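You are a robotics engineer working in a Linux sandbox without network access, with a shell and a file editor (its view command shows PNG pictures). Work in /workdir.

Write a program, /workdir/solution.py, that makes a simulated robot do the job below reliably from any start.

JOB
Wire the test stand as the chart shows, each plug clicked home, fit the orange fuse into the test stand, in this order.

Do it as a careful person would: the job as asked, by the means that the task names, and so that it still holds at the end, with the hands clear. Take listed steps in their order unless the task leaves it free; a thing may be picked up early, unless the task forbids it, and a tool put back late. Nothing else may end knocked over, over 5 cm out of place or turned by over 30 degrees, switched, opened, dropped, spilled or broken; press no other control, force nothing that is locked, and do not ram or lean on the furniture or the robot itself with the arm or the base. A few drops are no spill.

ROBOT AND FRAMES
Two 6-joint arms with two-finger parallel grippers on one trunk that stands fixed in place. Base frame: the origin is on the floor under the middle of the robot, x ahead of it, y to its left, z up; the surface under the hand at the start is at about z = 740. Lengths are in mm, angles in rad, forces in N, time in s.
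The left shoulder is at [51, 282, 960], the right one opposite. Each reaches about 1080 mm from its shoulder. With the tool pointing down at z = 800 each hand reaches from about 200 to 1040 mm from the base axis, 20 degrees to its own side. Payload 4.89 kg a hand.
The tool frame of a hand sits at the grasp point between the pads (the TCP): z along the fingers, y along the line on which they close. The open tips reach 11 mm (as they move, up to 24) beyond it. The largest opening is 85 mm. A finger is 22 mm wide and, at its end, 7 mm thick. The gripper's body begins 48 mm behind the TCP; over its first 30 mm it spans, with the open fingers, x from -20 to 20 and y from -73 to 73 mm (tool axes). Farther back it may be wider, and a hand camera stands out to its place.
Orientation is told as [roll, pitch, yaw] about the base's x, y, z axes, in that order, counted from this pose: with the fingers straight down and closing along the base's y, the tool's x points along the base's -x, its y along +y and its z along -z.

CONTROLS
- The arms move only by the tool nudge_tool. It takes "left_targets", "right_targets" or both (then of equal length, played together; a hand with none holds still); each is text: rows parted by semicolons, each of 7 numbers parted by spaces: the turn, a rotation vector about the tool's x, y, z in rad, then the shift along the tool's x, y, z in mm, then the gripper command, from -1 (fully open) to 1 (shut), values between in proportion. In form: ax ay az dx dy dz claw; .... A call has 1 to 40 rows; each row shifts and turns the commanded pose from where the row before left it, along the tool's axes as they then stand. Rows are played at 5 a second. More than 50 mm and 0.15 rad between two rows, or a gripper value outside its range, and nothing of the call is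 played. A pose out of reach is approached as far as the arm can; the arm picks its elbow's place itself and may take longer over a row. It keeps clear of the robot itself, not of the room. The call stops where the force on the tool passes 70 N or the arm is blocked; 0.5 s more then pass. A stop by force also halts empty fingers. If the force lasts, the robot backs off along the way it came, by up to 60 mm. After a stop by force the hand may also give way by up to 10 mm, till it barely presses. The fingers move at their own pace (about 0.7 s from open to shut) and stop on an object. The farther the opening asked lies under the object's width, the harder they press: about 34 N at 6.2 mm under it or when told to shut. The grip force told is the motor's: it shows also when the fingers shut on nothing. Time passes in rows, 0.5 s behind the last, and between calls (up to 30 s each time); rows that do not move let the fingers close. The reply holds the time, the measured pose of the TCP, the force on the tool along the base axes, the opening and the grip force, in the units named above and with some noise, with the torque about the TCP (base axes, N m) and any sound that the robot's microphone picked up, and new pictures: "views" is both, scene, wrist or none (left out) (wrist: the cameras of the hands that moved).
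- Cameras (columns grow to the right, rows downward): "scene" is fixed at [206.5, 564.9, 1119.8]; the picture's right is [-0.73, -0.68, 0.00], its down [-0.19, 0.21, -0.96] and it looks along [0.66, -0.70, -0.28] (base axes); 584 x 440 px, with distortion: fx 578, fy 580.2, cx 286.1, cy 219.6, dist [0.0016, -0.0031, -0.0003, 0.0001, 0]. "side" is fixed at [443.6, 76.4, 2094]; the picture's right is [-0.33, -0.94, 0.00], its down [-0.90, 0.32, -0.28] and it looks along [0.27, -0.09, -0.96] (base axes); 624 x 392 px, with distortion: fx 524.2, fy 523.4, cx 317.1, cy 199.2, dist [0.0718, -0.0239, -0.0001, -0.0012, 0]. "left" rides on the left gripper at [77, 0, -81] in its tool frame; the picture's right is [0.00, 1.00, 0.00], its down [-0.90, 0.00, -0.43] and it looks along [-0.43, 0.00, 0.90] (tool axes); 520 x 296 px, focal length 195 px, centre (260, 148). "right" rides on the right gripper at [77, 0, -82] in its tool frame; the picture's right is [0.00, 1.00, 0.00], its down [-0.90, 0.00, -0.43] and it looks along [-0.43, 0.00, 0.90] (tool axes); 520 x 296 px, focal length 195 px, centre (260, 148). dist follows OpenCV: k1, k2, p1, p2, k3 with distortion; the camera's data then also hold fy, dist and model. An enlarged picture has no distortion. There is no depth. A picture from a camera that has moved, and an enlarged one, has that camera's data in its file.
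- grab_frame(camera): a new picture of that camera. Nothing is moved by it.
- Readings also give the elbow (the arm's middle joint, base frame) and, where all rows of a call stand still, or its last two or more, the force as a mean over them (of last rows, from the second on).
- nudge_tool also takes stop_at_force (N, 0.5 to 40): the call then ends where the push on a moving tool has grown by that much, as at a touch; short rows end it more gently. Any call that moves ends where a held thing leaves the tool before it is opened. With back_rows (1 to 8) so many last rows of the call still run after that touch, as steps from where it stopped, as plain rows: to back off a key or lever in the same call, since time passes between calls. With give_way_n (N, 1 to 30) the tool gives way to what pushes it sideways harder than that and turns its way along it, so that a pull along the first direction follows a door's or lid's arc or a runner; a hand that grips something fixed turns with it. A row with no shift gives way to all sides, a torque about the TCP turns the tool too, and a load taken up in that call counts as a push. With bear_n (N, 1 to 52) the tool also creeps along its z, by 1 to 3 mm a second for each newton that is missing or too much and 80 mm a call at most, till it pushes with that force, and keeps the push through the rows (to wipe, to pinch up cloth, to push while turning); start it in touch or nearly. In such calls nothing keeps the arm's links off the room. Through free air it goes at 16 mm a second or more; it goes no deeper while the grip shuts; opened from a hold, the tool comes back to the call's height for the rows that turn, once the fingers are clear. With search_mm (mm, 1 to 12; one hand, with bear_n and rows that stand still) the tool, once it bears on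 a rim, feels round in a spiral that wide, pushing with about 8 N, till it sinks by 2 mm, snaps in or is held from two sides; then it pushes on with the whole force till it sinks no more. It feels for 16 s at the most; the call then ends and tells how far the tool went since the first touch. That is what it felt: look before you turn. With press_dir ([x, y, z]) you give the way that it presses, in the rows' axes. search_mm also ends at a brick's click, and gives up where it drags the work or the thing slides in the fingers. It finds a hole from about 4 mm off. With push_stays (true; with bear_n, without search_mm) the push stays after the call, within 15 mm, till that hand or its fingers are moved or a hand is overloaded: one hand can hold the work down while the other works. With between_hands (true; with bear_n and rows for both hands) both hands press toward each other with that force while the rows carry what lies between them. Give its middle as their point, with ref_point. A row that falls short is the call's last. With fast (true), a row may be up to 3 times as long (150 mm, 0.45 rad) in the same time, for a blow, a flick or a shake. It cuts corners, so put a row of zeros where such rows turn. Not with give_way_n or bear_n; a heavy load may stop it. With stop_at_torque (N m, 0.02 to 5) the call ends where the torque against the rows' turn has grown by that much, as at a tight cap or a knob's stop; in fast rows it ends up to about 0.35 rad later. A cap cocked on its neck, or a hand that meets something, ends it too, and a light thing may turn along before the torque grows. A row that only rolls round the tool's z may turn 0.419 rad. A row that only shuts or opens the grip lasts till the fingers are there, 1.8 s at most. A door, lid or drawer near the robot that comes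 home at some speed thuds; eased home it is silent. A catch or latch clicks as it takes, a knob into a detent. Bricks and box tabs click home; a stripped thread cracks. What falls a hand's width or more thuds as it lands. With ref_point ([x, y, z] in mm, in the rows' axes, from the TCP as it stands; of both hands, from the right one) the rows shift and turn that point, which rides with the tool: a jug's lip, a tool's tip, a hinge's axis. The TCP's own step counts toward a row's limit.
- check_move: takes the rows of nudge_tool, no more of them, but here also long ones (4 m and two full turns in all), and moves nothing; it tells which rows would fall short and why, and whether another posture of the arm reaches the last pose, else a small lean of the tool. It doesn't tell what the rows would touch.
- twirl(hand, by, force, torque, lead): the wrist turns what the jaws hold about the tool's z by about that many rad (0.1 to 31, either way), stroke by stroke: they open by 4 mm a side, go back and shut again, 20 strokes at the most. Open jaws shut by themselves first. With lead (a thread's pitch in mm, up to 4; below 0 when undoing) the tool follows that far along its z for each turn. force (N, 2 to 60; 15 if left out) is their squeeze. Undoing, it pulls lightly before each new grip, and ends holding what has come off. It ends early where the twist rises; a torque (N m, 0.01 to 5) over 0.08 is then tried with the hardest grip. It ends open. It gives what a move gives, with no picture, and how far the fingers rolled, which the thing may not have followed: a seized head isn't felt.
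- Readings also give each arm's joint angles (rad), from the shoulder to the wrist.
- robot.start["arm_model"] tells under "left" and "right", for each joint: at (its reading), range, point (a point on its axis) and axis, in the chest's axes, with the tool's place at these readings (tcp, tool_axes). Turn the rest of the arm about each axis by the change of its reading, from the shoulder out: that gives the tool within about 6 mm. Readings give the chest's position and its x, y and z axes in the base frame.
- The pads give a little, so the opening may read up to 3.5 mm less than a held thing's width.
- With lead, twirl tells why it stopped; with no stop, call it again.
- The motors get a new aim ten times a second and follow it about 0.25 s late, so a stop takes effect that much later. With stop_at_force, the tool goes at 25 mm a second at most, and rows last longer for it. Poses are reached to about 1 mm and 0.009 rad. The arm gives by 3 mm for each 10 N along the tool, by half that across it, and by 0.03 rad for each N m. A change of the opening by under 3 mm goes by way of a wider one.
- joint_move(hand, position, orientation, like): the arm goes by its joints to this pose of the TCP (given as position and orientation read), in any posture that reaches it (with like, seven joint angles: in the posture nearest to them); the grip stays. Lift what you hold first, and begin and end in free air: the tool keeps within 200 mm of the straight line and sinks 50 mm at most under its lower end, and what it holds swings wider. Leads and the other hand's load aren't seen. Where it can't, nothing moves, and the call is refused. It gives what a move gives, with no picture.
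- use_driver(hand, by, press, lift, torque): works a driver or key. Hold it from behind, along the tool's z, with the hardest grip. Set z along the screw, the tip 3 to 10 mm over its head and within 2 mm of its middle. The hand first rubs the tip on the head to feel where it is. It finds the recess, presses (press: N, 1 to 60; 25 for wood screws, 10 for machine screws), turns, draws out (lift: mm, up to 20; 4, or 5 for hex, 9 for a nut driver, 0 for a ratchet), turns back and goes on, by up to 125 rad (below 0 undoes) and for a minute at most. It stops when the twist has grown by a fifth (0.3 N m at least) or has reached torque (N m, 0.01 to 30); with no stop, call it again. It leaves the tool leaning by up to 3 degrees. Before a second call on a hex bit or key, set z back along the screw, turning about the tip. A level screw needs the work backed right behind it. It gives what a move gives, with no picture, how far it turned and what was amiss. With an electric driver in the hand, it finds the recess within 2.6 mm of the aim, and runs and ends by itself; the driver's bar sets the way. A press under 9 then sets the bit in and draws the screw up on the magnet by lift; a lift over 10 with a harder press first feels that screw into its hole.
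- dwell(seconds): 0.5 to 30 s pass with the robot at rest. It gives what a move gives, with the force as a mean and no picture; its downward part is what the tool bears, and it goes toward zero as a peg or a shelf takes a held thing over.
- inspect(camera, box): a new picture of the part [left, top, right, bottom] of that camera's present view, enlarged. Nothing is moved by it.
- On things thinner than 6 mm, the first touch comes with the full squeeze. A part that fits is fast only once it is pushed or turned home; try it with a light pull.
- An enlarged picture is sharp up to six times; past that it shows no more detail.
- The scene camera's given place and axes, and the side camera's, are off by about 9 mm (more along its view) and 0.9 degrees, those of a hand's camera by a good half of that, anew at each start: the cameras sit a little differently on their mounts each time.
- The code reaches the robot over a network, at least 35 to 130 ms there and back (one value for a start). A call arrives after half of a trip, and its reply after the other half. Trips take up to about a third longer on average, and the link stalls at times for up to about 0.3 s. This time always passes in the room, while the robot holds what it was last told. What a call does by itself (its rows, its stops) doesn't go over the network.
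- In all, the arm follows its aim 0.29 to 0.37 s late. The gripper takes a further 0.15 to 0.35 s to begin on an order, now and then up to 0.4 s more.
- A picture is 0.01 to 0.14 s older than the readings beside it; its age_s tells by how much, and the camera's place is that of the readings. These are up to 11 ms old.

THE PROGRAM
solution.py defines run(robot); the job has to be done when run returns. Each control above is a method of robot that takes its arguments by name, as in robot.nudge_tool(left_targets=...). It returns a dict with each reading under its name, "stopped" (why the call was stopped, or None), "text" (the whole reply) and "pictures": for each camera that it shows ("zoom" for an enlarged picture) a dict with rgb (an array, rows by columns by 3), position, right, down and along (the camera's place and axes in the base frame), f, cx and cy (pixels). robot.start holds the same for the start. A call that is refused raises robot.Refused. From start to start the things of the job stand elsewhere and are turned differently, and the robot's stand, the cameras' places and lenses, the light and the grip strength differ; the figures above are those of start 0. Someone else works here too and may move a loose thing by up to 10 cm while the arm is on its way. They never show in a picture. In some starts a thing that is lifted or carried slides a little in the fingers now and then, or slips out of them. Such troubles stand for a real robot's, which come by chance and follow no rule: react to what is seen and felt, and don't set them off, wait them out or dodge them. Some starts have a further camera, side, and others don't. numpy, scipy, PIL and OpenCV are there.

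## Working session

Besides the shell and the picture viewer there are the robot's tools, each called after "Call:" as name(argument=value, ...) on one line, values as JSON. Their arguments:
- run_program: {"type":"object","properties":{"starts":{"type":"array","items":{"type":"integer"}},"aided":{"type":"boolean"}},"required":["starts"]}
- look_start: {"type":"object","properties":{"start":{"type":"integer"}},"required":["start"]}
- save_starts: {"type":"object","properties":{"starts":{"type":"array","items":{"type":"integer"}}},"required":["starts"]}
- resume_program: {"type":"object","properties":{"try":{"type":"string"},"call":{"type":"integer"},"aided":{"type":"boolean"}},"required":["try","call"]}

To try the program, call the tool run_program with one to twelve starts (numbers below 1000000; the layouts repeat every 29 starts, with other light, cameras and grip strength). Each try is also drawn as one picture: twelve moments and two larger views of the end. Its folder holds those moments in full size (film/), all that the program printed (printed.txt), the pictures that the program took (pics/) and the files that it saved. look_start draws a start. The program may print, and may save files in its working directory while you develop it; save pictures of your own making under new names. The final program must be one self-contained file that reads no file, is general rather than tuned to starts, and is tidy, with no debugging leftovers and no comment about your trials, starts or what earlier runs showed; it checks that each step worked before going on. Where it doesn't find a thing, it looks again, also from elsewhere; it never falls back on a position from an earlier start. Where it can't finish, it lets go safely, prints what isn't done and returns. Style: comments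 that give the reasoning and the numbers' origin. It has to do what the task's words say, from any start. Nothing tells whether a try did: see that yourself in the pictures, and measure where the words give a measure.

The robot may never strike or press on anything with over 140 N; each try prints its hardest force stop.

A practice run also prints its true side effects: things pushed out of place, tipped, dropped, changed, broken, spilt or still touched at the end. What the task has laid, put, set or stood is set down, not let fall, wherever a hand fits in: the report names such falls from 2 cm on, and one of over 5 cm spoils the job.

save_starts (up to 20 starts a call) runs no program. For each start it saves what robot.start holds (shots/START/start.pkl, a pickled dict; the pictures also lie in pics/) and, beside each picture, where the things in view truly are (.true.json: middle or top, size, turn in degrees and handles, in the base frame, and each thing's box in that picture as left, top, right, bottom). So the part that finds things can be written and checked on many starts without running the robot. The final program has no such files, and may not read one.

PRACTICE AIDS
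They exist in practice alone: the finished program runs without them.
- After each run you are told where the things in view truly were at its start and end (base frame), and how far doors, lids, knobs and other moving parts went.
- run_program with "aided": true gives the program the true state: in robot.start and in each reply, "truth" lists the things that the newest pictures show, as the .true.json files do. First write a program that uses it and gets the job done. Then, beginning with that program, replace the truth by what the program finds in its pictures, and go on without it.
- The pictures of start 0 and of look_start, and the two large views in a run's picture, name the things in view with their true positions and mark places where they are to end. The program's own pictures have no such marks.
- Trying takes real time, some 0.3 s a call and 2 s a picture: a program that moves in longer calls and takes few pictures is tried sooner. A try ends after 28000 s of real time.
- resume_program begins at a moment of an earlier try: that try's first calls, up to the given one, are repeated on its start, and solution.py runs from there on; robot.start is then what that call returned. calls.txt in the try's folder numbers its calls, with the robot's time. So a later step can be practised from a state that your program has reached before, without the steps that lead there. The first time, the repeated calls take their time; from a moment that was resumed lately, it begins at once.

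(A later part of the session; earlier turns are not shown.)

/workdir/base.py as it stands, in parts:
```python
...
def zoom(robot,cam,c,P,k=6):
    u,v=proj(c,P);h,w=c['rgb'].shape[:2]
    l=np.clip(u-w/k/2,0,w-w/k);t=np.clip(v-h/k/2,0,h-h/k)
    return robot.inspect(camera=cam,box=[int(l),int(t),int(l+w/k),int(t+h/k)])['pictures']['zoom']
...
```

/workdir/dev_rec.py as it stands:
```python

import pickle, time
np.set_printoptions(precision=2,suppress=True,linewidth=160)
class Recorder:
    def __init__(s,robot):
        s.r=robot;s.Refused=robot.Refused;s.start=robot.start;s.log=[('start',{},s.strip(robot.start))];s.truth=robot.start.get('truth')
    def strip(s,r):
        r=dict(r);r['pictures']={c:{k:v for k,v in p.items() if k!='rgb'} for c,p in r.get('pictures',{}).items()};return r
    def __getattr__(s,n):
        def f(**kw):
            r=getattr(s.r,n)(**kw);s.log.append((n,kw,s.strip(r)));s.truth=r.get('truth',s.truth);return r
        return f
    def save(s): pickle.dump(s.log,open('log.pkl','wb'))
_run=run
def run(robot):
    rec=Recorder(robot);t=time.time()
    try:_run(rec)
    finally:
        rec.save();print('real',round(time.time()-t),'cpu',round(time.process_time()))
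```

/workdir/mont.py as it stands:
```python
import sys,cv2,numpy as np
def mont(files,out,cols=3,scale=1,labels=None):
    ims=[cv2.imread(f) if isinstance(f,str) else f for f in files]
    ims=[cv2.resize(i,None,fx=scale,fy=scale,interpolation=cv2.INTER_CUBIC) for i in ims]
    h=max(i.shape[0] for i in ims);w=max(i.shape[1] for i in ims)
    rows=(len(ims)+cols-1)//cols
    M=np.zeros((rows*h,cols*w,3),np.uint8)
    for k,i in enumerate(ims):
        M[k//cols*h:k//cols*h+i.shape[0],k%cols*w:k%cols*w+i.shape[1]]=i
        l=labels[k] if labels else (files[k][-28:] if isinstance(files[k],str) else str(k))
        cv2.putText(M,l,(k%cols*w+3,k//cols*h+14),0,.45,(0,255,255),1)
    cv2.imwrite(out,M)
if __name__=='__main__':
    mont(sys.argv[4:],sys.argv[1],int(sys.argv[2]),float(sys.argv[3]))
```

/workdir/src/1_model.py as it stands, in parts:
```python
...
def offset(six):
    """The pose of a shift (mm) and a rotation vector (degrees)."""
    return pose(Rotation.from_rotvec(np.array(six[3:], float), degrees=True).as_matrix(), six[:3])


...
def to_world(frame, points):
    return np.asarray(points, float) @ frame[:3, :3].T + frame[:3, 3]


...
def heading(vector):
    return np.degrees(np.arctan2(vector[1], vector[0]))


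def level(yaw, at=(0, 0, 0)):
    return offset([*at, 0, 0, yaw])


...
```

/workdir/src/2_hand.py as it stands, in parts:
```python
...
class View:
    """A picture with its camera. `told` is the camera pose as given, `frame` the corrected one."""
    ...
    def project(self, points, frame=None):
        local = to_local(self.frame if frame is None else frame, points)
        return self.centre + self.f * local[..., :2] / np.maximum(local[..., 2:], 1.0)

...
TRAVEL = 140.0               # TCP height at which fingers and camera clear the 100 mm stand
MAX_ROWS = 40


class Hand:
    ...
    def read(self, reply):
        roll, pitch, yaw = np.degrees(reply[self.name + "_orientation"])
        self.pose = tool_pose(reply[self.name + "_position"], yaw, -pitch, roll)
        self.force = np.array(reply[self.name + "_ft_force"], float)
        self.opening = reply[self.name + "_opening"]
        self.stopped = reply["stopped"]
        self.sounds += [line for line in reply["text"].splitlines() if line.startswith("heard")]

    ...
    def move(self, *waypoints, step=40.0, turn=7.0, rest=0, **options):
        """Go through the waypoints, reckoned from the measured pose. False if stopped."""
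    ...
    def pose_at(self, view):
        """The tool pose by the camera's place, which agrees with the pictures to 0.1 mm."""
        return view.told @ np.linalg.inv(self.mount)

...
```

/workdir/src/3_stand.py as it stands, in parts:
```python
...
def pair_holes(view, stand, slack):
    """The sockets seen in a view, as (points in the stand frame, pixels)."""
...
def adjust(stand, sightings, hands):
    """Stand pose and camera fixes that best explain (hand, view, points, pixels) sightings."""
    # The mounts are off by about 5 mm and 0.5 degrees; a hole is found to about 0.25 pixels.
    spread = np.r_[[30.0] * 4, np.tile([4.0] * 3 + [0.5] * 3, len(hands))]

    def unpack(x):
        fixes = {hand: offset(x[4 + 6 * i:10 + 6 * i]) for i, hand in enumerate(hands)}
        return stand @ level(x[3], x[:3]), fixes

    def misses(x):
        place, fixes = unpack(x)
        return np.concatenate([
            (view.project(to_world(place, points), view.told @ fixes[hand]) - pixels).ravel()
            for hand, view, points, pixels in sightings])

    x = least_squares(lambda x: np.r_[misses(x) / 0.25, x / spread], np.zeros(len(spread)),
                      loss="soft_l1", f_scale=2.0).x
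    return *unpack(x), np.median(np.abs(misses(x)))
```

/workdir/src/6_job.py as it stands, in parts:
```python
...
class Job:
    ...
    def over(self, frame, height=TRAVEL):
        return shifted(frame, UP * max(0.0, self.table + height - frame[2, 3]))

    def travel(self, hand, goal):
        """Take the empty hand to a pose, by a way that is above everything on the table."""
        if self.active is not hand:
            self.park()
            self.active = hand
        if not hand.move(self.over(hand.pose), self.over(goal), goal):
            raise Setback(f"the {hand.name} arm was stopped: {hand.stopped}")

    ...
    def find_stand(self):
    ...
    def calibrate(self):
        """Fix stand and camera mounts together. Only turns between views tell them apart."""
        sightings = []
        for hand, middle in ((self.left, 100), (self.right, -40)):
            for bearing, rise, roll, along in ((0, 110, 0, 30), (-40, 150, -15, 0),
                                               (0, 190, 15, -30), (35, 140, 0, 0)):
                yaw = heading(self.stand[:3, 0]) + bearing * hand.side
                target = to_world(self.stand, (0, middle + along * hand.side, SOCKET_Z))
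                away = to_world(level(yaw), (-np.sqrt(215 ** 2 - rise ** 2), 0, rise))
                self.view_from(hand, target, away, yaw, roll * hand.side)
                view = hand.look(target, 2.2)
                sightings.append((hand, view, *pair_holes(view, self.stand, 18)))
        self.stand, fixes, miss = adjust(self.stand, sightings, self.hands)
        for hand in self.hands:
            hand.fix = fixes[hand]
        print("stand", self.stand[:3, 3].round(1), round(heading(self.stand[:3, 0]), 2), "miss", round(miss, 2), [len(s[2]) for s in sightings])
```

Call:
run_program(starts=[0,5,7,8,9,12,16,18,20,23,25,27], aided=true)

```text
start 0: the program ran to its end; ended at 91 s after 60 calls; force stops 0; side effects: none; picture: runs/006_start0/film.png
truly, at the start (base frame, mm): red patch lead middle [750.0, -165.0, 743.0]; red patch plug middle [764.0, -57.0, 746.0], turned 158.0 degrees; red patch plug middle [802.0, -69.0, 746.0], turned -13.0 degrees; blue patch lead middle [791.0, 89.0, 743.0]; blue patch plug middle [747.0, 190.0, 746.0], turned 18.0 degrees; blue patch plug middle [786.0, 199.0, 746.0], turned -169.0 degrees; yellow patch lead middle [817.0, -361.0, 743.0]; yellow patch plug middle [765.0, -266.0, 746.0], turned 180.0 degrees; yellow patch plug middle [803.0, -253.0, 746.0], turned -171.0 degrees; test stand middle [916.0, -76.0, 790.0], turned -90.0 degrees; orange fuse middle [863.0, 244.0, 753.0], turned 174.0 degrees; fuse board middle [868.0, 284.0, 748.0], turned -87.0 degrees
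truly, at the end (base frame, mm): red patch lead middle [750.0, -165.0, 743.0]; red patch plug middle [764.0, -57.0, 746.0], turned 158.0 degrees; red patch plug middle [802.0, -69.0, 746.0], turned -13.0 degrees; blue patch lead middle [791.0, 89.0, 743.0]; blue patch plug middle [747.0, 190.0, 746.0], turned 18.0 degrees; blue patch plug middle [786.0, 199.0, 746.0], turned -169.0 degrees; yellow patch lead middle [817.0, -361.0, 743.0]; yellow patch plug middle [765.0, -266.0, 746.0], turned 180.0 degrees; yellow patch plug middle [803.0, -253.0, 746.0], turned -171.0 degrees; test stand middle [916.0, -76.0, 790.0], turned -90.0 degrees; orange fuse middle [863.0, 244.0, 753.0], turned 174.0 degrees; fuse board middle [868.0, 284.0, 748.0], turned -87.0 degrees; wiring chart middle [1143.0, -35.0, 873.0], turned -79.0 degrees
[861.1  -76.19 740.  ] 0.17390075911921327
stand [855.6 -77.1 740.3] 0.34 miss 0.16 [4, 7, 4, 5, 4, 7, 5, 5]
[{'name': 'test stand', 'centre': [916.0, -76.0, 790.0], 'size': [470.0, 124.0, 100.0], 'yaw': -90.0, 'tilt': 0, 'foot_top_z': [740.0, 840.0]}]
real 114 cpu 3

start 5: the program ran to its end; ended at 82 s after 58 calls; force stops 0; side effects: none; picture: runs/006_start5/film.png
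truly, at the start (base frame, mm): red patch lead middle [696.0, -30.0, 743.0]; red patch plug middle [720.0, 77.0, 746.0], turned 153.0 degrees; red patch plug middle [756.0, 61.0, 746.0], turned -18.0 degrees; blue patch lead middle [730.0, 246.0, 743.0]; blue patch plug middle [776.0, 346.0, 746.0], turned -30.0 degrees; blue patch plug middle [809.0, 323.0, 746.0], turned 143.0 degrees; yellow patch lead middle [781.0, -284.0, 743.0]; yellow patch plug middle [747.0, -181.0, 746.0], turned 165.0 degrees; yellow patch plug middle [786.0, -176.0, 746.0], turned 180.0 degrees; test stand middle [904.0, 8.0, 790.0], turned -95.0 degrees; orange fuse middle [866.0, 383.0, 745.0], turned -124.0 degrees
truly, at the end (base frame, mm): red patch lead middle [696.0, -30.0, 743.0]; red patch plug middle [720.0, 77.0, 746.0], turned 153.0 degrees; red patch plug middle [756.0, 61.0, 746.0], turned -18.0 degrees; blue patch lead middle [730.0, 246.0, 743.0]; blue patch plug middle [776.0, 346.0, 746.0], turned -30.0 degrees; blue patch plug middle [809.0, 323.0, 746.0], turned 143.0 degrees; yellow patch lead middle [781.0, -284.0, 743.0]; yellow patch plug middle [747.0, -181.0, 746.0], turned 165.0 degrees; yellow patch plug middle [786.0, -176.0, 746.0], turned 180.0 degrees; test stand middle [904.0, 8.0, 790.0], turned -95.0 degrees; orange fuse middle [866.0, 383.0, 745.0], turned -124.0 degrees; fuse board middle [938.0, 344.0, 748.0], turned -78.0 degrees
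[850.98  16.4  740.  ] -4.850359598720712
stand [844.   12.4 739.5] -5.17 miss 0.2 [5, 7, 5, 5, 4, 7, 0, 5]
[{'name': 'test stand', 'centre': [904.0, 8.0, 790.0], 'size': [470.0, 124.0, 100.0], 'yaw': -95.0, 'tilt': 0, 'foot_top_z': [740.0, 840.0]}]
real 104 cpu 3

start 7: the program ran to its end; ended at 93 s after 60 calls; force stops 0; side effects: none; picture: runs/006_start7/film.png
truly, at the start (base frame, mm): red patch lead middle [688.0, -206.0, 743.0]; red patch plug middle [736.0, -108.0, 746.0], turned 139.0 degrees; red patch plug middle [768.0, -132.0, 746.0], turned -32.0 degrees; blue patch lead middle [732.0, 17.0, 743.0]; blue patch plug middle [755.0, 125.0, 746.0], turned -17.0 degrees; blue patch plug middle [792.0, 110.0, 746.0], turned 156.0 degrees; yellow patch lead middle [800.0, -461.0, 743.0]; yellow patch plug middle [732.0, -376.0, 746.0], turned -174.0 degrees; yellow patch plug middle [767.0, -357.0, 746.0], turned -160.0 degrees; test stand middle [898.0, -146.0, 790.0], turned -88.0 degrees
truly, at the end (base frame, mm): red patch lead middle [688.0, -206.0, 743.0]; red patch plug middle [736.0, -108.0, 746.0], turned 139.0 degrees; red patch plug middle [768.0, -132.0, 746.0], turned -32.0 degrees; blue patch lead middle [732.0, 17.0, 743.0]; blue patch plug middle [755.0, 125.0, 746.0], turned -17.0 degrees; blue patch plug middle [792.0, 110.0, 746.0], turned 156.0 degrees; yellow patch lead middle [800.0, -461.0, 743.0]; yellow patch plug middle [732.0, -376.0, 746.0], turned -174.0 degrees; yellow patch plug middle [767.0, -357.0, 746.0], turned -160.0 degrees; test stand middle [898.0, -146.0, 790.0], turned -88.0 degrees; orange fuse middle [915.0, 131.0, 753.0], turned -114.0 degrees; fuse board middle [940.0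, 169.0, 748.0], turned -96.0 degrees; wiring chart middle [1136.0, -119.0, 873.0], turned -96.0 degrees
[ 829.94 -150.86  740.  ] 1.3066617110176106
stand [ 837.6 -148.5  740.1] 2.35 miss 0.22 [4, 7, 4, 5, 4, 7, 5, 5]
[{'name': 'test stand', 'centre': [898.0, -146.0, 790.0], 'size': [470.0, 124.0, 100.0], 'yaw': -88.0, 'tilt': 0, 'foot_top_z': [740.0, 840.0]}]
real 107 cpu 3

start 8: the program ran to its end; ended at 92 s after 60 calls; force stops 0; side effects: none; picture: runs/006_start8/film.png
truly, at the start (base frame, mm): red patch lead middle [828.0, -196.0, 743.0]; red patch plug middle [801.0, -90.0, 746.0], turned 179.0 degrees; red patch plug middle [841.0, -88.0, 746.0], turned 8.0 degrees; blue patch lead middle [811.0, 92.0, 743.0]; blue patch plug middle [792.0, 201.0, 746.0], turned 0.0 degrees; blue patch plug middle [832.0, 201.0, 746.0], turned 179.0 degrees; yellow patch lead middle [788.0, -454.0, 743.0]; yellow patch plug middle [785.0, -346.0, 746.0], turned 149.0 degrees; yellow patch plug middle [824.0, -352.0, 746.0], turned 163.0 degrees; test stand middle [942.0, -141.0, 790.0], turned -92.0 degrees; orange fuse middle [817.0, 170.0, 749.0], turned 28.0 degrees
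truly, at the end (base frame, mm): red patch lead middle [828.0, -196.0, 743.0]; red patch plug middle [801.0, -90.0, 746.0], turned 179.0 degrees; red patch plug middle [841.0, -88.0, 746.0], turned 8.0 degrees; blue patch lead middle [811.0, 92.0, 743.0]; blue patch plug middle [792.0, 201.0, 746.0], turned 0.0 degrees; blue patch plug middle [832.0, 201.0, 746.0], turned 179.0 degrees; yellow patch lead middle [788.0, -454.0, 743.0]; yellow patch plug middle [785.0, -346.0, 746.0], turned 149.0 degrees; yellow patch plug middle [824.0, -352.0, 746.0], turned 163.0 degrees; test stand middle [942.0, -141.0, 790.0], turned -92.0 degrees; orange fuse middle [817.0, 170.0, 749.0], turned 28.0 degrees; fuse board middle [916.0, 207.0, 748.0], turned -70.0 degrees
[ 878.89 -139.62  740.  ] -1.0563185594935682
stand [ 881.8 -140.9  739.2] -1.75 miss 0.12 [5, 7, 5, 5, 4, 7, 5, 5]
[{'name': 'test stand', 'centre': [942.0, -141.0, 790.0], 'size': [470.0, 124.0, 100.0], 'yaw': -92.0, 'tilt': 0, 'foot_top_z': [740.0, 840.0]}]
real 104 cpu 3

start 9: the program ran to its end; ended at 82 s after 58 calls; force stops 0; side effects: none; picture: runs/006_start9/film.png
truly, at the start (base frame, mm): red patch lead middle [779.0, -125.0, 743.0]; red patch plug middle [717.0, -36.0, 746.0], turned 25.0 degrees; red patch plug middle [754.0, -20.0, 746.0], turned -156.0 degrees; blue patch lead middle [819.0, 186.0, 744.0]; blue patch plug middle [746.0, 270.0, 746.0], turned 32.0 degrees; blue patch plug middle [780.0, 290.0, 747.0], turned -132.0 degrees; yellow patch lead middle [757.0, -417.0, 743.0]; yellow patch plug middle [748.0, -308.0, 746.0], turned 151.0 degrees; yellow patch plug middle [788.0, -313.0, 746.0], turned 166.0 degrees; test stand middle [907.0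, -93.0, 790.0], turned -92.0 degrees; orange fuse middle [709.0, 289.0, 745.0], turned 80.0 degrees; fuse board middle [877.0, 224.0, 750.0], turned -86.0 degrees
truly, at the end (base frame, mm): red patch lead middle [779.0, -125.0, 743.0]; red patch plug middle [717.0, -36.0, 746.0], turned 25.0 degrees; red patch plug middle [754.0, -20.0, 746.0], turned -156.0 degrees; blue patch lead middle [819.0, 186.0, 744.0]; blue patch plug middle [746.0, 270.0, 746.0], turned 32.0 degrees; blue patch plug middle [780.0, 290.0, 747.0], turned -132.0 degrees; yellow patch lead middle [757.0, -417.0, 743.0]; yellow patch plug middle [748.0, -308.0, 746.0], turned 151.0 degrees; yellow patch plug middle [788.0, -313.0, 746.0], turned 166.0 degrees; test stand middle [907.0, -93.0, 790.0], turned -92.0 degrees; orange fuse middle [709.0, 289.0, 745.0], turned 80.0 degrees; fuse board middle [877.0, 224.0, 750.0], turned -86.0 degrees
[846.52 -93.22 740.  ] -2.0703915385298957
stand [846.2 -91.3 740.4] -2.01 miss 0.18 [4, 7, 4, 5, 4, 7, 5, 5]
[{'name': 'test stand', 'centre': [907.0, -93.0, 790.0], 'size': [470.0, 124.0, 100.0], 'yaw': -92.0, 'tilt': 0, 'foot_top_z': [740.0, 840.0]}]
real 99 cpu 3

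start 12: the program ran to its end; ended at 86 s after 58 calls; force stops 0; side effects: none; picture: runs/006_start12/film.png
truly, at the start (base frame, mm): red patch lead middle [808.0, -123.0, 743.0]; red patch plug middle [721.0, -27.0, 746.0], turned -151.0 degrees; red patch plug middle [868.0, -15.0, 746.0], turned -10.0 degrees; blue patch lead middle [813.0, 72.0, 744.0]; blue patch plug middle [777.0, 178.0, 746.0], turned -173.0 degrees; blue patch plug middle [817.0, 184.0, 746.0], turned -173.0 degrees; yellow patch lead middle [790.0, -370.0, 743.0]; yellow patch plug middle [808.0, -263.0, 746.0], turned 138.0 degrees; yellow patch plug middle [845.0, -277.0, 746.0], turned 152.0 degrees; test stand middle [948.0, -105.0, 790.0], turned -87.0 degrees
truly, at the end (base frame, mm): red patch lead middle [808.0, -123.0, 743.0]; red patch plug middle [721.0, -27.0, 746.0], turned -151.0 degrees; red patch plug middle [868.0, -15.0, 746.0], turned -10.0 degrees; blue patch lead middle [813.0, 72.0, 744.0]; blue patch plug middle [777.0, 178.0, 746.0], turned -173.0 degrees; blue patch plug middle [817.0, 184.0, 746.0], turned -173.0 degrees; yellow patch lead middle [790.0, -370.0, 743.0]; yellow patch plug middle [808.0, -263.0, 746.0], turned 138.0 degrees; yellow patch plug middle [845.0, -277.0, 746.0], turned 152.0 degrees; test stand middle [948.0, -105.0, 790.0], turned -87.0 degrees; orange fuse middle [893.0, 194.0, 745.0], turned -177.0 degrees; fuse board middle [988.0, 208.0, 748.0], turned -78.0 degrees
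[ 884.78 -104.15  740.  ] 1.4539189101509808
stand [ 888.1 -108.2  739.6] 2.15 miss 0.17 [5, 7, 6, 5, 4, 7, 5, 5]
[{'name': 'test stand', 'centre': [948.0, -105.0, 790.0], 'size': [470.0, 124.0, 100.0], 'yaw': -87.0, 'tilt': 0, 'foot_top_z': [740.0, 840.0]}]
real 100 cpu 3

start 16: the program ran to its end; ended at 83 s after 58 calls; force stops 0; side effects: none; picture: runs/006_start16/film.png
truly, at the start (base frame, mm): red patch lead middle [737.0, -130.0, 743.0]; red patch plug middle [723.0, -22.0, 746.0], turned 172.0 degrees; red patch plug middle [763.0, -24.0, 746.0], turned 1.0 degrees; blue patch lead middle [831.0, 178.0, 743.0]; blue patch plug middle [745.0, 248.0, 746.0], turned -141.0 degrees; blue patch plug middle [776.0, 273.0, 746.0], turned -146.0 degrees; yellow patch lead middle [765.0, -441.0, 743.0]; yellow patch plug middle [739.0, -335.0, 746.0], turned 161.0 degrees; yellow patch plug middle [779.0, -333.0, 746.0], turned 175.0 degrees; test stand middle [889.0, -97.0, 790.0], turned -92.0 degrees; orange fuse middle [717.0, 309.0, 745.0], turned 84.0 degrees
truly, at the end (base frame, mm): red patch lead middle [737.0, -130.0, 743.0]; red patch plug middle [723.0, -22.0, 746.0], turned 172.0 degrees; red patch plug middle [763.0, -24.0, 746.0], turned 1.0 degrees; blue patch lead middle [831.0, 178.0, 743.0]; blue patch plug middle [745.0, 248.0, 746.0], turned -141.0 degrees; blue patch plug middle [776.0, 273.0, 746.0], turned -146.0 degrees; yellow patch lead middle [765.0, -441.0, 743.0]; yellow patch plug middle [739.0, -335.0, 746.0], turned 161.0 degrees; yellow patch plug middle [779.0, -333.0, 746.0], turned 175.0 degrees; test stand middle [889.0, -97.0, 790.0], turned -92.0 degrees; orange fuse middle [717.0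, 309.0, 745.0], turned 84.0 degrees; fuse board middle [906.0, 262.0, 748.0], turned -94.0 degrees
[823.06 -99.84 740.  ] -1.3509371480754342
stand [828.1 -95.7 740.4] -1.26 miss 0.19 [4, 6, 4, 5, 4, 6, 0, 4]
[{'name': 'test stand', 'centre': [889.0, -97.0, 790.0], 'size': [470.0, 124.0, 100.0], 'yaw': -92.0, 'tilt': 0, 'foot_top_z': [740.0, 841.0]}]
real 108 cpu 3

start 18: the program ran to its end; ended at 80 s after 58 calls; force stops 0; side effects: none; picture: runs/006_start18/film.png
truly, at the start (base frame, mm): red patch lead middle [723.0, -132.0, 743.0]; red patch plug middle [755.0, -27.0, 746.0], turned -25.0 degrees; red patch plug middle [770.0, -41.0, 746.0], turned 165.0 degrees; blue patch lead middle [803.0, 28.0, 745.0]; blue patch plug middle [753.0, 128.0, 746.0], turned -164.0 degrees; blue patch plug middle [791.0, 138.0, 746.0], turned -164.0 degrees; yellow patch lead middle [711.0, -421.0, 743.0]; yellow patch plug middle [741.0, -316.0, 746.0], turned 131.0 degrees; yellow patch plug middle [777.0, -334.0, 746.0], turned 146.0 degrees; test stand middle [910.0, -173.0, 790.0], turned -91.0 degrees; orange fuse middle [702.0, 144.0, 745.0], turned -153.0 degrees
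truly, at the end (base frame, mm): red patch lead middle [723.0, -132.0, 743.0]; red patch plug middle [755.0, -27.0, 746.0], turned -25.0 degrees; red patch plug middle [770.0, -41.0, 746.0], turned 165.0 degrees; blue patch lead middle [803.0, 28.0, 745.0]; blue patch plug middle [753.0, 128.0, 746.0], turned -164.0 degrees; blue patch plug middle [791.0, 138.0, 746.0], turned -164.0 degrees; yellow patch lead middle [711.0, -421.0, 743.0]; yellow patch plug middle [741.0, -316.0, 746.0], turned 131.0 degrees; yellow patch plug middle [777.0, -334.0, 746.0], turned 146.0 degrees; test stand middle [910.0, -173.0, 790.0], turned -91.0 degrees; orange fuse middle [702.0, 144.0, 745.0], turned -153.0 degrees; fuse board middle [928.0, 170.0, 748.0], turned -91.0 degrees
[ 852.06 -169.96  740.  ] -1.4547110169184865
stand [ 849.9 -173.1  738.9] -1.7 miss 0.21 [4, 7, 5, 5, 4, 7, 5, 5]
[{'name': 'test stand', 'centre': [910.0, -173.0, 790.0], 'size': [470.0, 124.0, 100.0], 'yaw': -91.0, 'tilt': 0, 'foot_top_z': [740.0, 840.0]}]
real 105 cpu 3

start 20: the program ran to its end; ended at 87 s after 60 calls; force stops 0; side effects: none; picture: runs/006_start20/film.png
truly, at the start (base frame, mm): red patch lead middle [704.0, -211.0, 743.0]; red patch plug middle [746.0, -111.0, 746.0], turned 142.0 degrees; red patch plug middle [780.0, -133.0, 746.0], turned -29.0 degrees; blue patch lead middle [712.0, 125.0, 743.0]; blue patch plug middle [737.0, 233.0, 746.0], turned -18.0 degrees; blue patch plug middle [774.0, 217.0, 746.0], turned 155.0 degrees; yellow patch lead middle [743.0, -432.0, 743.0]; yellow patch plug middle [722.0, -325.0, 746.0], turned 158.0 degrees; yellow patch plug middle [762.0, -325.0, 746.0], turned 173.0 degrees; test stand middle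 [893.0, -82.0, 790.0], turned -86.0 degrees; fuse board middle [865.0, 227.0, 748.0], turned -97.0 degrees
truly, at the end (base frame, mm): red patch lead middle [704.0, -211.0, 743.0]; red patch plug middle [746.0, -111.0, 746.0], turned 142.0 degrees; red patch plug middle [780.0, -133.0, 746.0], turned -29.0 degrees; blue patch lead middle [712.0, 125.0, 743.0]; blue patch plug middle [737.0, 233.0, 746.0], turned -18.0 degrees; blue patch plug middle [774.0, 217.0, 746.0], turned 155.0 degrees; yellow patch lead middle [743.0, -432.0, 743.0]; yellow patch plug middle [722.0, -325.0, 746.0], turned 158.0 degrees; yellow patch plug middle [762.0, -325.0, 746.0], turned 173.0 degrees; test stand middle [893.0, -82.0, 790.0], turned -86.0 degrees; fuse board middle [865.0, 227.0, 748.0], turned -97.0 degrees; orange fuse middle [942.0, 212.0, 745.0], turned -87.0 degrees; wiring chart middle [1131.0, -54.0, 873.0], turned -100.0 degrees
[832.08 -90.24 740.  ] 3.5942819211089168
stand [831.7 -86.6 740. ] 3.89 miss 0.26 [5, 7, 5, 5, 4, 7, 5, 5]
[{'name': 'test stand', 'centre': [893.0, -82.0, 790.0], 'size': [470.0, 124.0, 100.0], 'yaw': -86.0, 'tilt': 0, 'foot_top_z': [740.0, 840.0]}]
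real 113 cpu 3

start 23: the program ran to its end; ended at 82 s after 58 calls; force stops 0; side effects: none; picture: runs/006_start23/film.png
truly, at the start (base frame, mm): red patch lead middle [780.0, -47.0, 743.0]; red patch plug middle [735.0, 52.0, 746.0], turned 14.0 degrees; red patch plug middle [774.0, 62.0, 747.0], turned -159.0 degrees; blue patch lead middle [778.0, 112.0, 743.0]; blue patch plug middle [735.0, 214.0, 746.0], turned -178.0 degrees; blue patch plug middle [774.0, 223.0, 746.0], turned -168.0 degrees; yellow patch lead middle [828.0, -353.0, 743.0]; yellow patch plug middle [750.0, -278.0, 746.0], turned 38.0 degrees; yellow patch plug middle [783.0, -255.0, 746.0], turned -146.0 degrees; test stand middle [904.0, -76.0, 790.0], turned -88.0 degrees; fuse board middle [866.0, 252.0, 748.0], turned -94.0 degrees; orange fuse middle [910.0, 201.0, 750.0], turned 147.0 degrees
truly, at the end (base frame, mm): red patch lead middle [780.0, -47.0, 743.0]; red patch plug middle [735.0, 52.0, 746.0], turned 14.0 degrees; red patch plug middle [774.0, 62.0, 747.0], turned -159.0 degrees; blue patch lead middle [778.0, 112.0, 743.0]; blue patch plug middle [735.0, 214.0, 746.0], turned -178.0 degrees; blue patch plug middle [774.0, 223.0, 746.0], turned -168.0 degrees; yellow patch lead middle [828.0, -353.0, 743.0]; yellow patch plug middle [750.0, -278.0, 746.0], turned 38.0 degrees; yellow patch plug middle [783.0, -255.0, 746.0], turned -146.0 degrees; test stand middle [904.0, -76.0, 790.0], turned -88.0 degrees; orange fuse middle [910.0, 201.0, 750.0], turned 147.0 degrees; fuse board middle [866.0, 252.0, 748.0], turned -94.0 degrees; wiring chart middle [1119.0, -32.0, 873.0], turned -87.0 degrees
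[838.66 -78.13 740.  ] 2.1034120536069483
stand [843.5 -79.3 739.7] 1.52 miss 0.21 [5, 7, 5, 5, 4, 7, 4, 5]
[{'name': 'test stand', 'centre': [904.0, -76.0, 790.0], 'size': [470.0, 124.0, 100.0], 'yaw': -88.0, 'tilt': 0, 'foot_top_z': [740.0, 840.0]}]
real 104 cpu 3

start 25: the program ran to its end; ended at 78 s after 58 calls; force stops 0; side effects: none; picture: runs/006_start25/film.png
truly, at the start (base frame, mm): red patch lead middle [796.0, -49.0, 743.0]; red patch plug middle [731.0, 42.0, 746.0], turned 26.0 degrees; red patch plug middle [792.0, 62.0, 746.0], turned -166.0 degrees; blue patch lead middle [767.0, 140.0, 744.0]; blue patch plug middle [754.0, 252.0, 746.0], turned -1.0 degrees; blue patch plug middle [794.0, 249.0, 746.0], turned 176.0 degrees; yellow patch lead middle [765.0, -341.0, 743.0]; yellow patch plug middle [762.0, -233.0, 746.0], turned 149.0 degrees; yellow patch plug middle [801.0, -239.0, 746.0], turned 163.0 degrees; test stand middle [904.0, -82.0, 790.0], turned -89.0 degrees; orange fuse middle [814.0, 76.0, 745.0], turned -40.0 degrees; fuse board middle [875.0, 311.0, 748.0], turned -85.0 degrees
truly, at the end (base frame, mm): red patch lead middle [796.0, -49.0, 743.0]; red patch plug middle [731.0, 42.0, 746.0], turned 26.0 degrees; red patch plug middle [792.0, 62.0, 746.0], turned -166.0 degrees; blue patch lead middle [767.0, 140.0, 744.0]; blue patch plug middle [754.0, 252.0, 746.0], turned -1.0 degrees; blue patch plug middle [794.0, 249.0, 746.0], turned 176.0 degrees; yellow patch lead middle [765.0, -341.0, 743.0]; yellow patch plug middle [762.0, -233.0, 746.0], turned 149.0 degrees; yellow patch plug middle [801.0, -239.0, 746.0], turned 163.0 degrees; test stand middle [904.0, -82.0, 790.0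], turned -89.0 degrees; orange fuse middle [814.0, 76.0, 745.0], turned -40.0 degrees; fuse board middle [875.0, 311.0, 748.0], turned -85.0 degrees; wiring chart middle [1111.0, 17.0, 873.0], turned -96.0 degrees
[833.43 -83.98 740.  ] 1.1839491340167383
stand [843.5 -83.5 740.2] 1.14 miss 0.18 [4, 6, 4, 5, 4, 6, 5, 4]
[{'name': 'test stand', 'centre': [904.0, -82.0, 790.0], 'size': [470.0, 124.0, 100.0], 'yaw': -89.0, 'tilt': 0, 'foot_top_z': [740.0, 840.0]}]
real 105 cpu 3

start 27: the program ran to its end; ended at 91 s after 60 calls; force stops 0; side effects: none; picture: runs/006_start27/film.png
truly, at the start (base frame, mm): red patch lead middle [777.0, -212.0, 743.0]; red patch plug middle [740.0, -107.0, 746.0], turned -178.0 degrees; red patch plug middle [780.0, -104.0, 746.0], turned 20.0 degrees; blue patch lead middle [779.0, 117.0, 743.0]; blue patch plug middle [752.0, 224.0, 746.0], turned 5.0 degrees; blue patch plug middle [792.0, 226.0, 746.0], turned -178.0 degrees; yellow patch lead middle [713.0, -354.0, 743.0]; yellow patch plug middle [706.0, -245.0, 746.0], turned 3.0 degrees; yellow patch plug middle [745.0, -251.0, 746.0], turned -6.0 degrees; test stand middle [900.0, -31.0, 790.0], turned -94.0 degrees
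truly, at the end (base frame, mm): red patch lead middle [777.0, -212.0, 743.0]; red patch plug middle [740.0, -107.0, 746.0], turned -178.0 degrees; red patch plug middle [780.0, -104.0, 746.0], turned 20.0 degrees; blue patch lead middle [779.0, 117.0, 743.0]; blue patch plug middle [752.0, 224.0, 746.0], turned 5.0 degrees; blue patch plug middle [792.0, 226.0, 746.0], turned -178.0 degrees; yellow patch lead middle [713.0, -354.0, 743.0]; yellow patch plug middle [706.0, -245.0, 746.0], turned 3.0 degrees; yellow patch plug middle [745.0, -251.0, 746.0], turned -6.0 degrees; test stand middle [900.0, -31.0, 790.0], turned -94.0 degrees; orange fuse middle [936.0, 327.0, 747.0], turned 13.0 degrees; fuse board middle [907.0, 268.0, 748.0], turned -90.0 degrees; wiring chart middle [1103.0, -63.0, 873.0], turned -90.0 degrees
[846.9  -34.84 740.  ] -4.702683633790188
stand [840.6 -27.6 739.7] -4.59 miss 0.18 [5, 7, 5, 5, 4, 6, 0, 4]
[{'name': 'test stand', 'centre': [900.0, -31.0, 790.0], 'size': [470.0, 124.0, 100.0], 'yaw': -94.0, 'tilt': 0, 'foot_top_z': [740.0, 840.0]}]
real 112 cpu 3
```

```bash
cd /workdir; cat > rp.py <<'E'
import pickle,glob,os,sys,cv2,numpy as np
from mont import mont
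np.set_printoptions(precision=2,suppress=True,linewidth=170)
def source(): return ''.join(open(f).read() for f in sorted(glob.glob('/workdir/src/*.py')))
class End(BaseException): pass
def load(run):
    log=pickle.load(open(run+'/log.pkl','rb'));files=sorted(glob.glob(run+'/pics/*.png'),key=lambda f:int(os.path.basename(f).split('_')[0]))
    by={}
    for f in files: by.setdefault(f.rsplit('_',1)[1][:-4],[]).append(f)
    for n,kw,r in log:
        for c,p in r['pictures'].items(): p['file']=by[c].pop(0)
    return log
def pic(p): return dict(p,rgb=cv2.imread(p['file'])[...,::-1].copy())
class Replay:
    class Refused(Exception):pass
    def __init__(s,run):
        s.log=load(run);s.i=0;s.start=s.fill(s.log[0][2]);s.truth=s.start.get('truth')
    def fill(s,r): return dict(r,pictures={c:pic(p) for c,p in r['pictures'].items()})
    def __getattr__(s,n):
        def f(**kw):
            s.i+=1
            if s.i>=len(s.log) or s.log[s.i][0]!=n: raise End(s.i)
            s.truth=s.log[s.i][2].get('truth',s.truth)
            return s.fill(s.log[s.i][2])
        return f
E
cat > t1.py <<'E'
from rp import *
exec(source())
_adj=adjust;S={}
def adjust(stand,s,hands):
    S[cur]=(stand,s,hands);return _adj(stand,s,hands)
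for run in sorted(glob.glob('runs/006_*')):
    cur=run;R=Replay(run);J=Job(R);J.find_stand();J.calibrate()
    stand,s,hands=S[run]
    for h in hands:
        ss=[x for x in s if x[0] is h and len(x[2])]
        def misses(x): return np.concatenate([(v.centre+(v.project(to_world(stand@level(x[3],x[:3]),P),v.told@offset(x[4:10]))-v.centre)*(1+x[10]/100*useF)-px).ravel() for _,v,P,px in ss])
        for useF in (0,):
            r=least_squares(lambda x:np.r_[misses(x)/.25,x/np.r_[[30]*4,4,4,4,.5,.5,.5,1]],np.zeros(11))
            p=stand@level(r.x[3],r.x[:3]);cov=np.sqrt(np.diag(np.linalg.inv(r.jac.T@r.jac)))
            print('  ',run[-7:],h.name[0],p[:3,3],round(heading(p[:3,0]),2),r.x[4:10],'rms',round(misses(r.x).std(),2),cov[:7])
E
python3 t1.py | grep -v ^stand; cat runs/006_start5/calls.txt | head -3; python3 mont.py v/a.png 4 .9 $(ls runs/006_start5/pics/*zoom.png | head -11) $(ls runs/006_start18/pics/*zoom.png | sed -n 4,8p)
```

```text
   _start0 l [854.54 -76.52 739.99] -0.15 [ 4.12 -4.63 -2.73 -0.34 -0.91  0.04] rms 0.14 [0.17 0.1  0.19 0.08 0.3  0.24 0.1 ]
   _start0 r [855.54 -77.66 739.93] 0.39 [ 0.67  3.52 -1.93 -0.09  0.24  0.13] rms 0.11 [0.09 0.1  0.17 0.07 0.29 0.24 0.11]
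   start12 l [ 888.61 -108.06  740.07] 2.29 [  2.19   3.42 -10.25   0.03  -0.23  -0.45] rms 0.16 [0.15 0.11 0.18 0.06 0.28 0.25 0.11]
   start12 r [ 887.6  -108.01  739.32] 2.46 [ 0.97  0.92  3.69 -0.1  -0.   -0.25] rms 0.21 [0.09 0.11 0.17 0.07 0.29 0.24 0.11]
   start16 l [827.8  -95.67 740.6 ] -1.43 [ 1.61 -0.39 17.38  0.18 -0.39 -0.08] rms 0.23 [0.15 0.11 0.17 0.08 0.3  0.24 0.11]
   start16 r [827.97 -96.73 737.17] -1.44 [-3.97 -9.18 -1.96  0.26 -0.16  0.01] rms 0.09 [0.23 0.17 0.76 0.17 0.56 0.67 0.28]
   start18 l [ 850.32 -173.86  739.92] -1.61 [-0.51 -4.46 -0.51 -0.64 -0.59 -0.08] rms 0.09 [0.14 0.1  0.2  0.06 0.28 0.26 0.1 ]
   start18 r [ 849.81 -172.4   738.8 ] -1.7 [-2.14 -1.85 -4.57 -0.24  0.2   0.58] rms 0.12 [0.09 0.11 0.18 0.07 0.3  0.25 0.11]
   start20 l [831.42 -85.96 739.13] 3.87 [ 2.73 -1.25 -4.75 -0.14  0.52 -0.02] rms 0.19 [0.15 0.1  0.17 0.07 0.29 0.24 0.1 ]
   start20 r [832.05 -87.46 740.11] 3.77 [-1.83  1.66 -9.76  0.09  0.34 -0.02] rms 0.08 [0.1  0.12 0.18 0.07 0.33 0.26 0.12]
   start23 l [844.21 -78.97 739.58] 1.8 [-1.89  4.21  2.71  0.27  0.23  0.19] rms 0.23 [0.15 0.1  0.16 0.07 0.29 0.23 0.09]
   start23 r [843.24 -79.06 739.99] 1.76 [-2.73 -5.21 -1.43 -0.17  0.46 -0.58] rms 0.28 [0.1  0.12 0.19 0.08 0.35 0.27 0.12]
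   start25 l [843.93 -82.94 740.36] 1.3 [-0.16  2.39 16.69  0.03 -0.15 -0.12] rms 0.09 [0.17 0.12 0.19 0.08 0.32 0.25 0.12]
   start25 r [843.06 -84.1  739.46] 1.35 [ 0.55  9.19 11.86 -0.34  0.26  0.45] rms 0.06 [0.1  0.13 0.17 0.08 0.32 0.26 0.13]
   start27 l [841.01 -27.73 739.62] -4.39 [ 7.2   0.41 -9.58  0.29  0.13 -0.15] rms 0.17 [0.14 0.1  0.17 0.07 0.29 0.25 0.1 ]
   start27 r [840.92 -27.03 741.58] -4.74 [-1.7   3.69  3.45 -0.22 -0.36 -0.25] rms 0.04 [0.21 0.13 0.62 0.15 0.48 0.56 0.24]
   _start5 l [843.82  11.79 739.65] -5.27 [ -3.39  -2.18 -13.14  -0.14  -0.35   0.17] rms 0.22 [0.15 0.1  0.17 0.07 0.31 0.24 0.1 ]
   _start5 r [844.08  13.17 740.6 ] -4.99 [-2.03  3.6   0.7  -0.35 -0.   -0.05] rms 0.09 [0.16 0.1  0.56 0.12 0.4  0.53 0.21]
   _start7 l [ 835.58 -149.16  740.07] 1.46 [ 5.31 -1.78  8.51 -0.45 -0.79 -0.25] rms 0.15 [0.16 0.11 0.19 0.08 0.3  0.24 0.1 ]
   _start7 r [ 838.21 -149.03  740.04] 2.04 [-1.65  1.64 -5.37 -0.31 -0.19 -0.37] rms 0.1 [0.1  0.12 0.19 0.08 0.33 0.26 0.12]
   _start8 l [ 881.46 -141.7   740.01] -1.95 [ 0.11  3.63 -5.34  0.03 -0.02  0.53] rms 0.05 [0.15 0.1  0.19 0.06 0.31 0.26 0.1 ]
   _start8 r [ 881.87 -140.45  739.15] -1.82 [ 0.15 -1.51  2.42 -0.75  0.29  0.13] rms 0.07 [0.1  0.11 0.17 0.07 0.3  0.24 0.11]
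   _start9 l [845.36 -90.81 739.74] -2.36 [-0.07 -1.47  3.67  0.03  0.12  0.24] rms 0.25 [0.16 0.1  0.19 0.08 0.29 0.23 0.1 ]
   _start9 r [846.36 -92.2  740.12] -2.16 [-0.29  3.49 -2.34  0.05  0.11  0.25] rms 0.05 [0.1  0.11 0.18 0.07 0.31 0.25 0.11]
1 1.9 s nudge_tool
2 3.8 s nudge_tool
3 6.8 s nudge_tool
```

View /workdir/v/a.png

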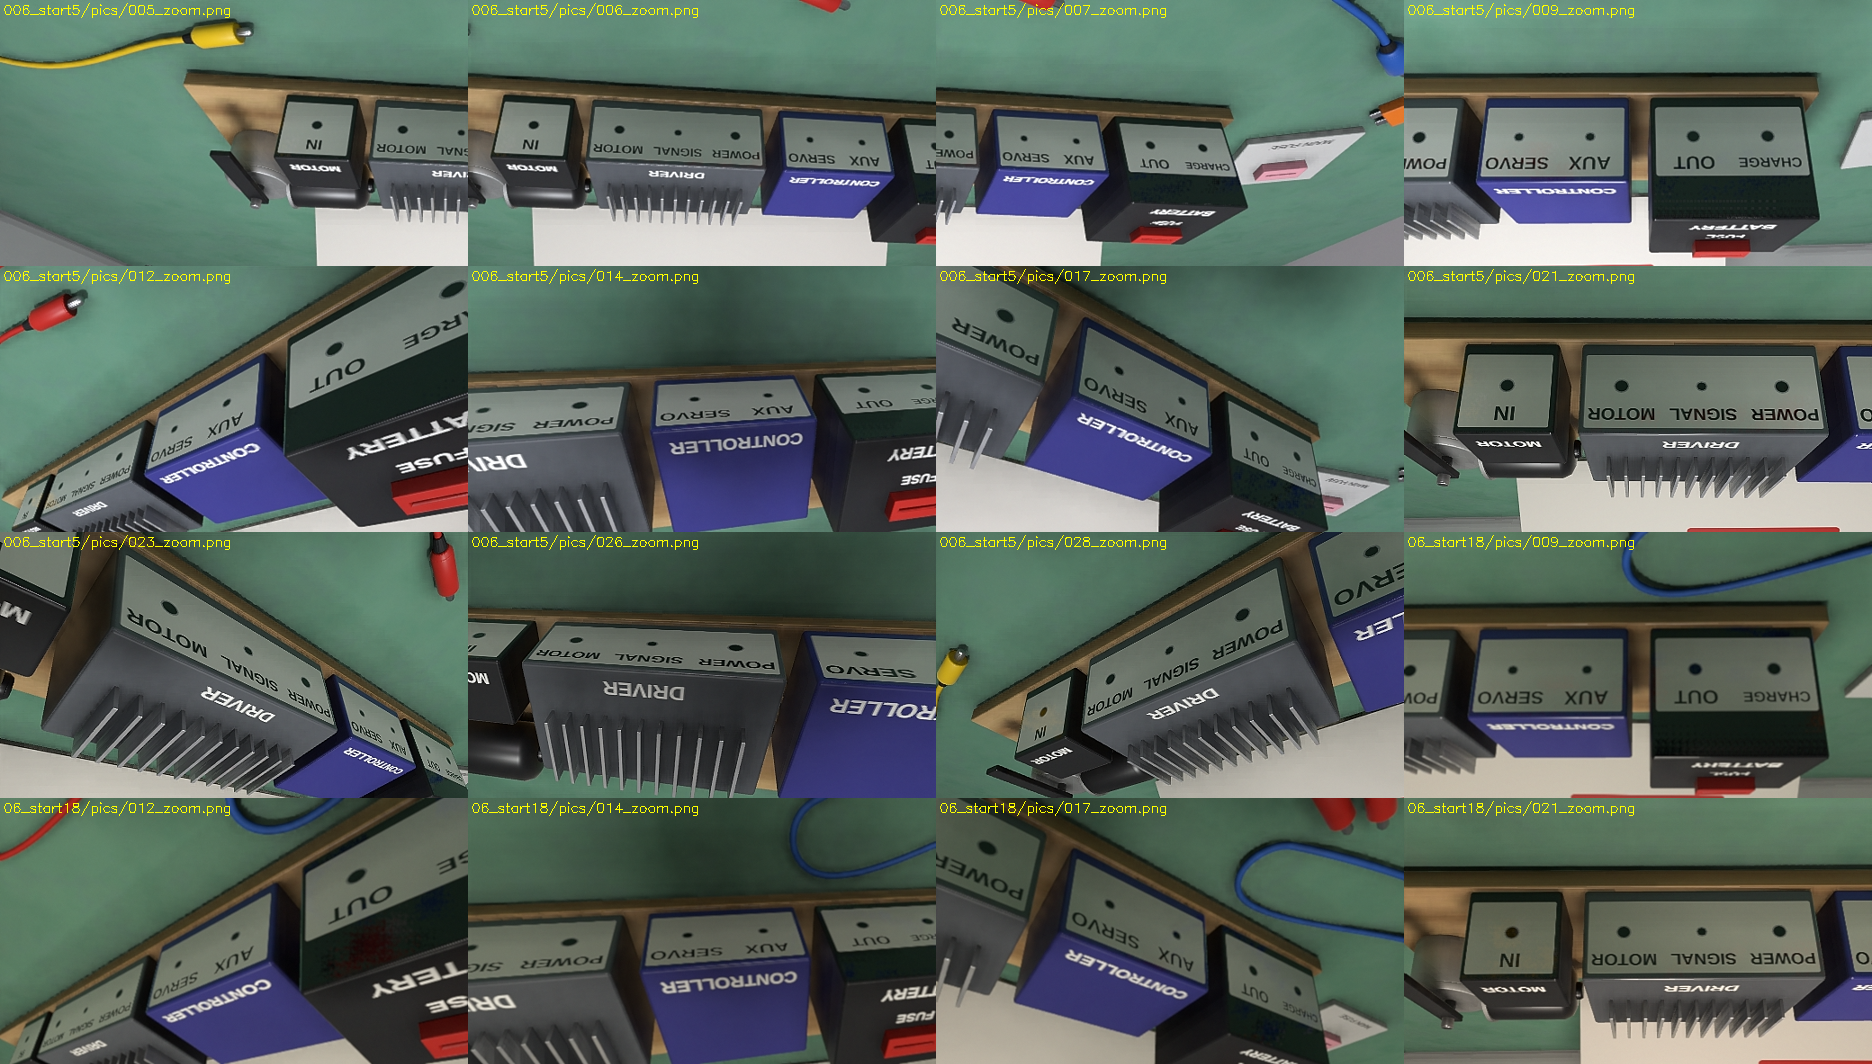

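```bash
cd /workdir; cat > t2.py <<'E'
from rp import *
exec(source())
for run in ['runs/006_start0','runs/006_start7','runs/006_start9']:
    R=Replay(run);J=Job(R);last=None
    for n,kw,r in R.log[1:24]:
        if n=='nudge_tool':
            h=J.left if 'left_targets' in kw else J.right;h.read(r);t=r['time_s']
        else:
            v=View(pic(r['pictures']['zoom']),np.eye(4));d=np.linalg.inv(h.pose)@h.pose_at(v)
            print(run[-6:],h.name[0],t,r['pictures']['zoom']['age_s'],d[:3,3],Rotation.from_matrix(d[:3,:3]).as_rotvec(True))
E
python3 t2.py
```

```text
start0 l 7.2 0.023 [-0.04  0.05 -0.27] [ 0.07 -0.01  0.03]
start0 l 7.2 0.025 [-0.07  0.24 -0.15] [ 0.08 -0.02  0.02]
start0 l 7.2 0.047 [-0.14  0.24 -0.08] [ 0.08 -0.02  0.03]
start0 l 10.3 0.038 [-0.13 -0.26 -0.41] [ 0.05  0.01 -0.01]
start0 l 13.0 0.02 [ 0.47 -1.14 -0.53] [-0.06  0.06  0.02]
start0 l 15.9 0.024 [ 0.05 -0.2   0.34] [ 0.03 -0.04  0.01]
start0 l 18.5 0.03 [-0.17  0.   -0.23] [0.05 0.07 0.  ]
start0 r 25.4 0.031 [-0.14  0.13  0.07] [ 0.07  0.03 -0.04]
start0 r 28.0 0.05 [ 0.47  0.33 -0.31] [ 0.12 -0.04 -0.  ]
start0 r 30.9 0.033 [-0.16 -0.25  0.34] [0.01 0.04 0.05]
start0 r 33.5 0.039 [-0.28 -0.01  0.08] [ 0.01  0.04 -0.02]
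start7 l 7.1 0.041 [-0.09  0.21 -0.44] [0.01 0.02 0.01]
start7 l 7.1 0.044 [-0.11  0.39 -0.31] [0.02 0.01 0.01]
start7 l 7.1 0.043 [-0.11  0.39 -0.31] [0.01 0.02 0.02]
start7 l 10.1 0.043 [-0.32 -0.13 -1.07] [ 0.12 -0.08  0.02]
start7 l 12.8 0.021 [-0.14 -0.89  0.12] [-0.02  0.03 -0.02]
start7 l 15.8 0.043 [ 0.17 -0.2  -0.41] [-0.05 -0.    0.01]
start7 l 18.5 0.021 [-0.14  0.75 -0.83] [ 0.08 -0.06  0.04]
start7 r 25.4 0.034 [-0.25  0.27  0.38] [ 0.02 -0.07  0.01]
start7 r 28.2 0.032 [ 0.3   0.05 -0.43] [ 0.06 -0.04  0.01]
start7 r 31.2 0.05 [-0.04  0.12  0.46] [0.05 0.01 0.04]
start7 r 34.0 0.039 [-0.21  0.54  0.54] [0.11 0.01 0.03]
start9 l 7.0 0.033 [-0.15  0.05 -0.37] [-0.04 -0.04  0.  ]
start9 l 7.0 0.04 [-0.14  0.48 -0.2 ] [-0.05 -0.07 -0.01]
start9 l 7.0 0.044 [-0.14  0.58 -0.2 ] [-0.05 -0.07 -0.01]
start9 l 9.5 0.027 [-0.3  -0.15 -0.61] [-0.11 -0.03 -0.03]
start9 l 12.1 0.031 [ 0.13 -0.99 -0.78] [-0.   -0.1  -0.02]
start9 l 15.1 0.05 [-0.01 -0.49 -0.12] [-0.05  0.11 -0.02]
start9 l 17.8 0.031 [-0.77  0.31 -0.06] [-0.05  0.08 -0.02]
start9 r 24.5 0.046 [-0.17 -0.11 -0.47] [ 0.01 -0.04  0.02]
start9 r 27.2 0.027 [ 0.22  0.48 -0.26] [-0.04  0.04  0.02]
start9 r 30.0 0.032 [-0.19 -0.07  0.34] [-0.04 -0.01 -0.12]
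start9 r 32.6 0.049 [-0.32 -0.03  0.38] [-0.01  0.07 -0.05]
```

```bash
cd /workdir; python3 - <<'E'
import re
s=open('src/6_job.py').read()
s=s.replace("""        if not hand.move(self.over(hand.pose), self.over(goal), goal):""","""        if not hand.move(self.over(hand.pose), self.over(goal), goal, rest=SETTLE):""")
s=s.replace("""((0, 110, 0, 30), (-40, 150, -15, 0),
                                               (0, 190, 15, -30), (35, 140, 0, 0)):""","""((0, 100, 0, 30), (-40, 135, -15, 0),
                                               (-10, 175, 20, -30), (35, 125, -10, 0),
                                               (15, 170, -20, 0)):""")
s=s.replace("""                sightings.append((hand, view, *pair_holes(view, self.stand, 18)))
        self.stand, fixes, miss = adjust(self.stand, sightings, self.hands)
        for hand in self.hands:
            hand.fix = fixes[hand]
""","""                views.append((hand, view))
        for slack in (18, 6):
            sightings = [(hand, view, *pair_holes(view, self.stand, slack)) for hand, view in views]
            self.stand, fixes, miss = adjust(self.stand, sightings, self.hands)
            for hand, view in views:
                hand.fix, view.frame = fixes[hand], view.told @ fixes[hand]
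""").replace("        sightings = []\n","        views = []\n")
open('src/6_job.py','w').write(s)
s=open('src/2_hand.py').read()
s=s.replace("MAX_ROWS = 40\n","MAX_ROWS = 40\nSETTLE = 4                   # still rows until the arm has stopped creeping, before a picture\n")
open('src/2_hand.py','w').write(s)
s=open('src/3_stand.py').read()
s=s.replace("[4.0] * 3 + [0.5] * 3","[4.0, 4.0, 9.0, 0.4, 0.4, 0.4]").replace("by about 5 mm and 0.5 degrees","by about 5 mm (more along the view) and 0.5 degrees").replace("; a hole is found","\n    # and a hole is found")
open('src/3_stand.py','w').write(s)
E
cat > e1.py <<'E'
def run(robot):
    J=Job(robot)
    J.find_stand()
    J.calibrate()
E
cat src/*.py e1.py dev_rec.py > solution.py
cat > t3.py <<'E'
from rp import *
fs=[]
for run in sorted(glob.glob('runs/006_*')):
    z=sorted(glob.glob(run+'/pics/*zoom.png'))
    fs+=[z[14],z[-3],z[15]]
mont(fs,'v/a.png',6,.62)
E
python3 t3.py
```

```text
(no output)
```

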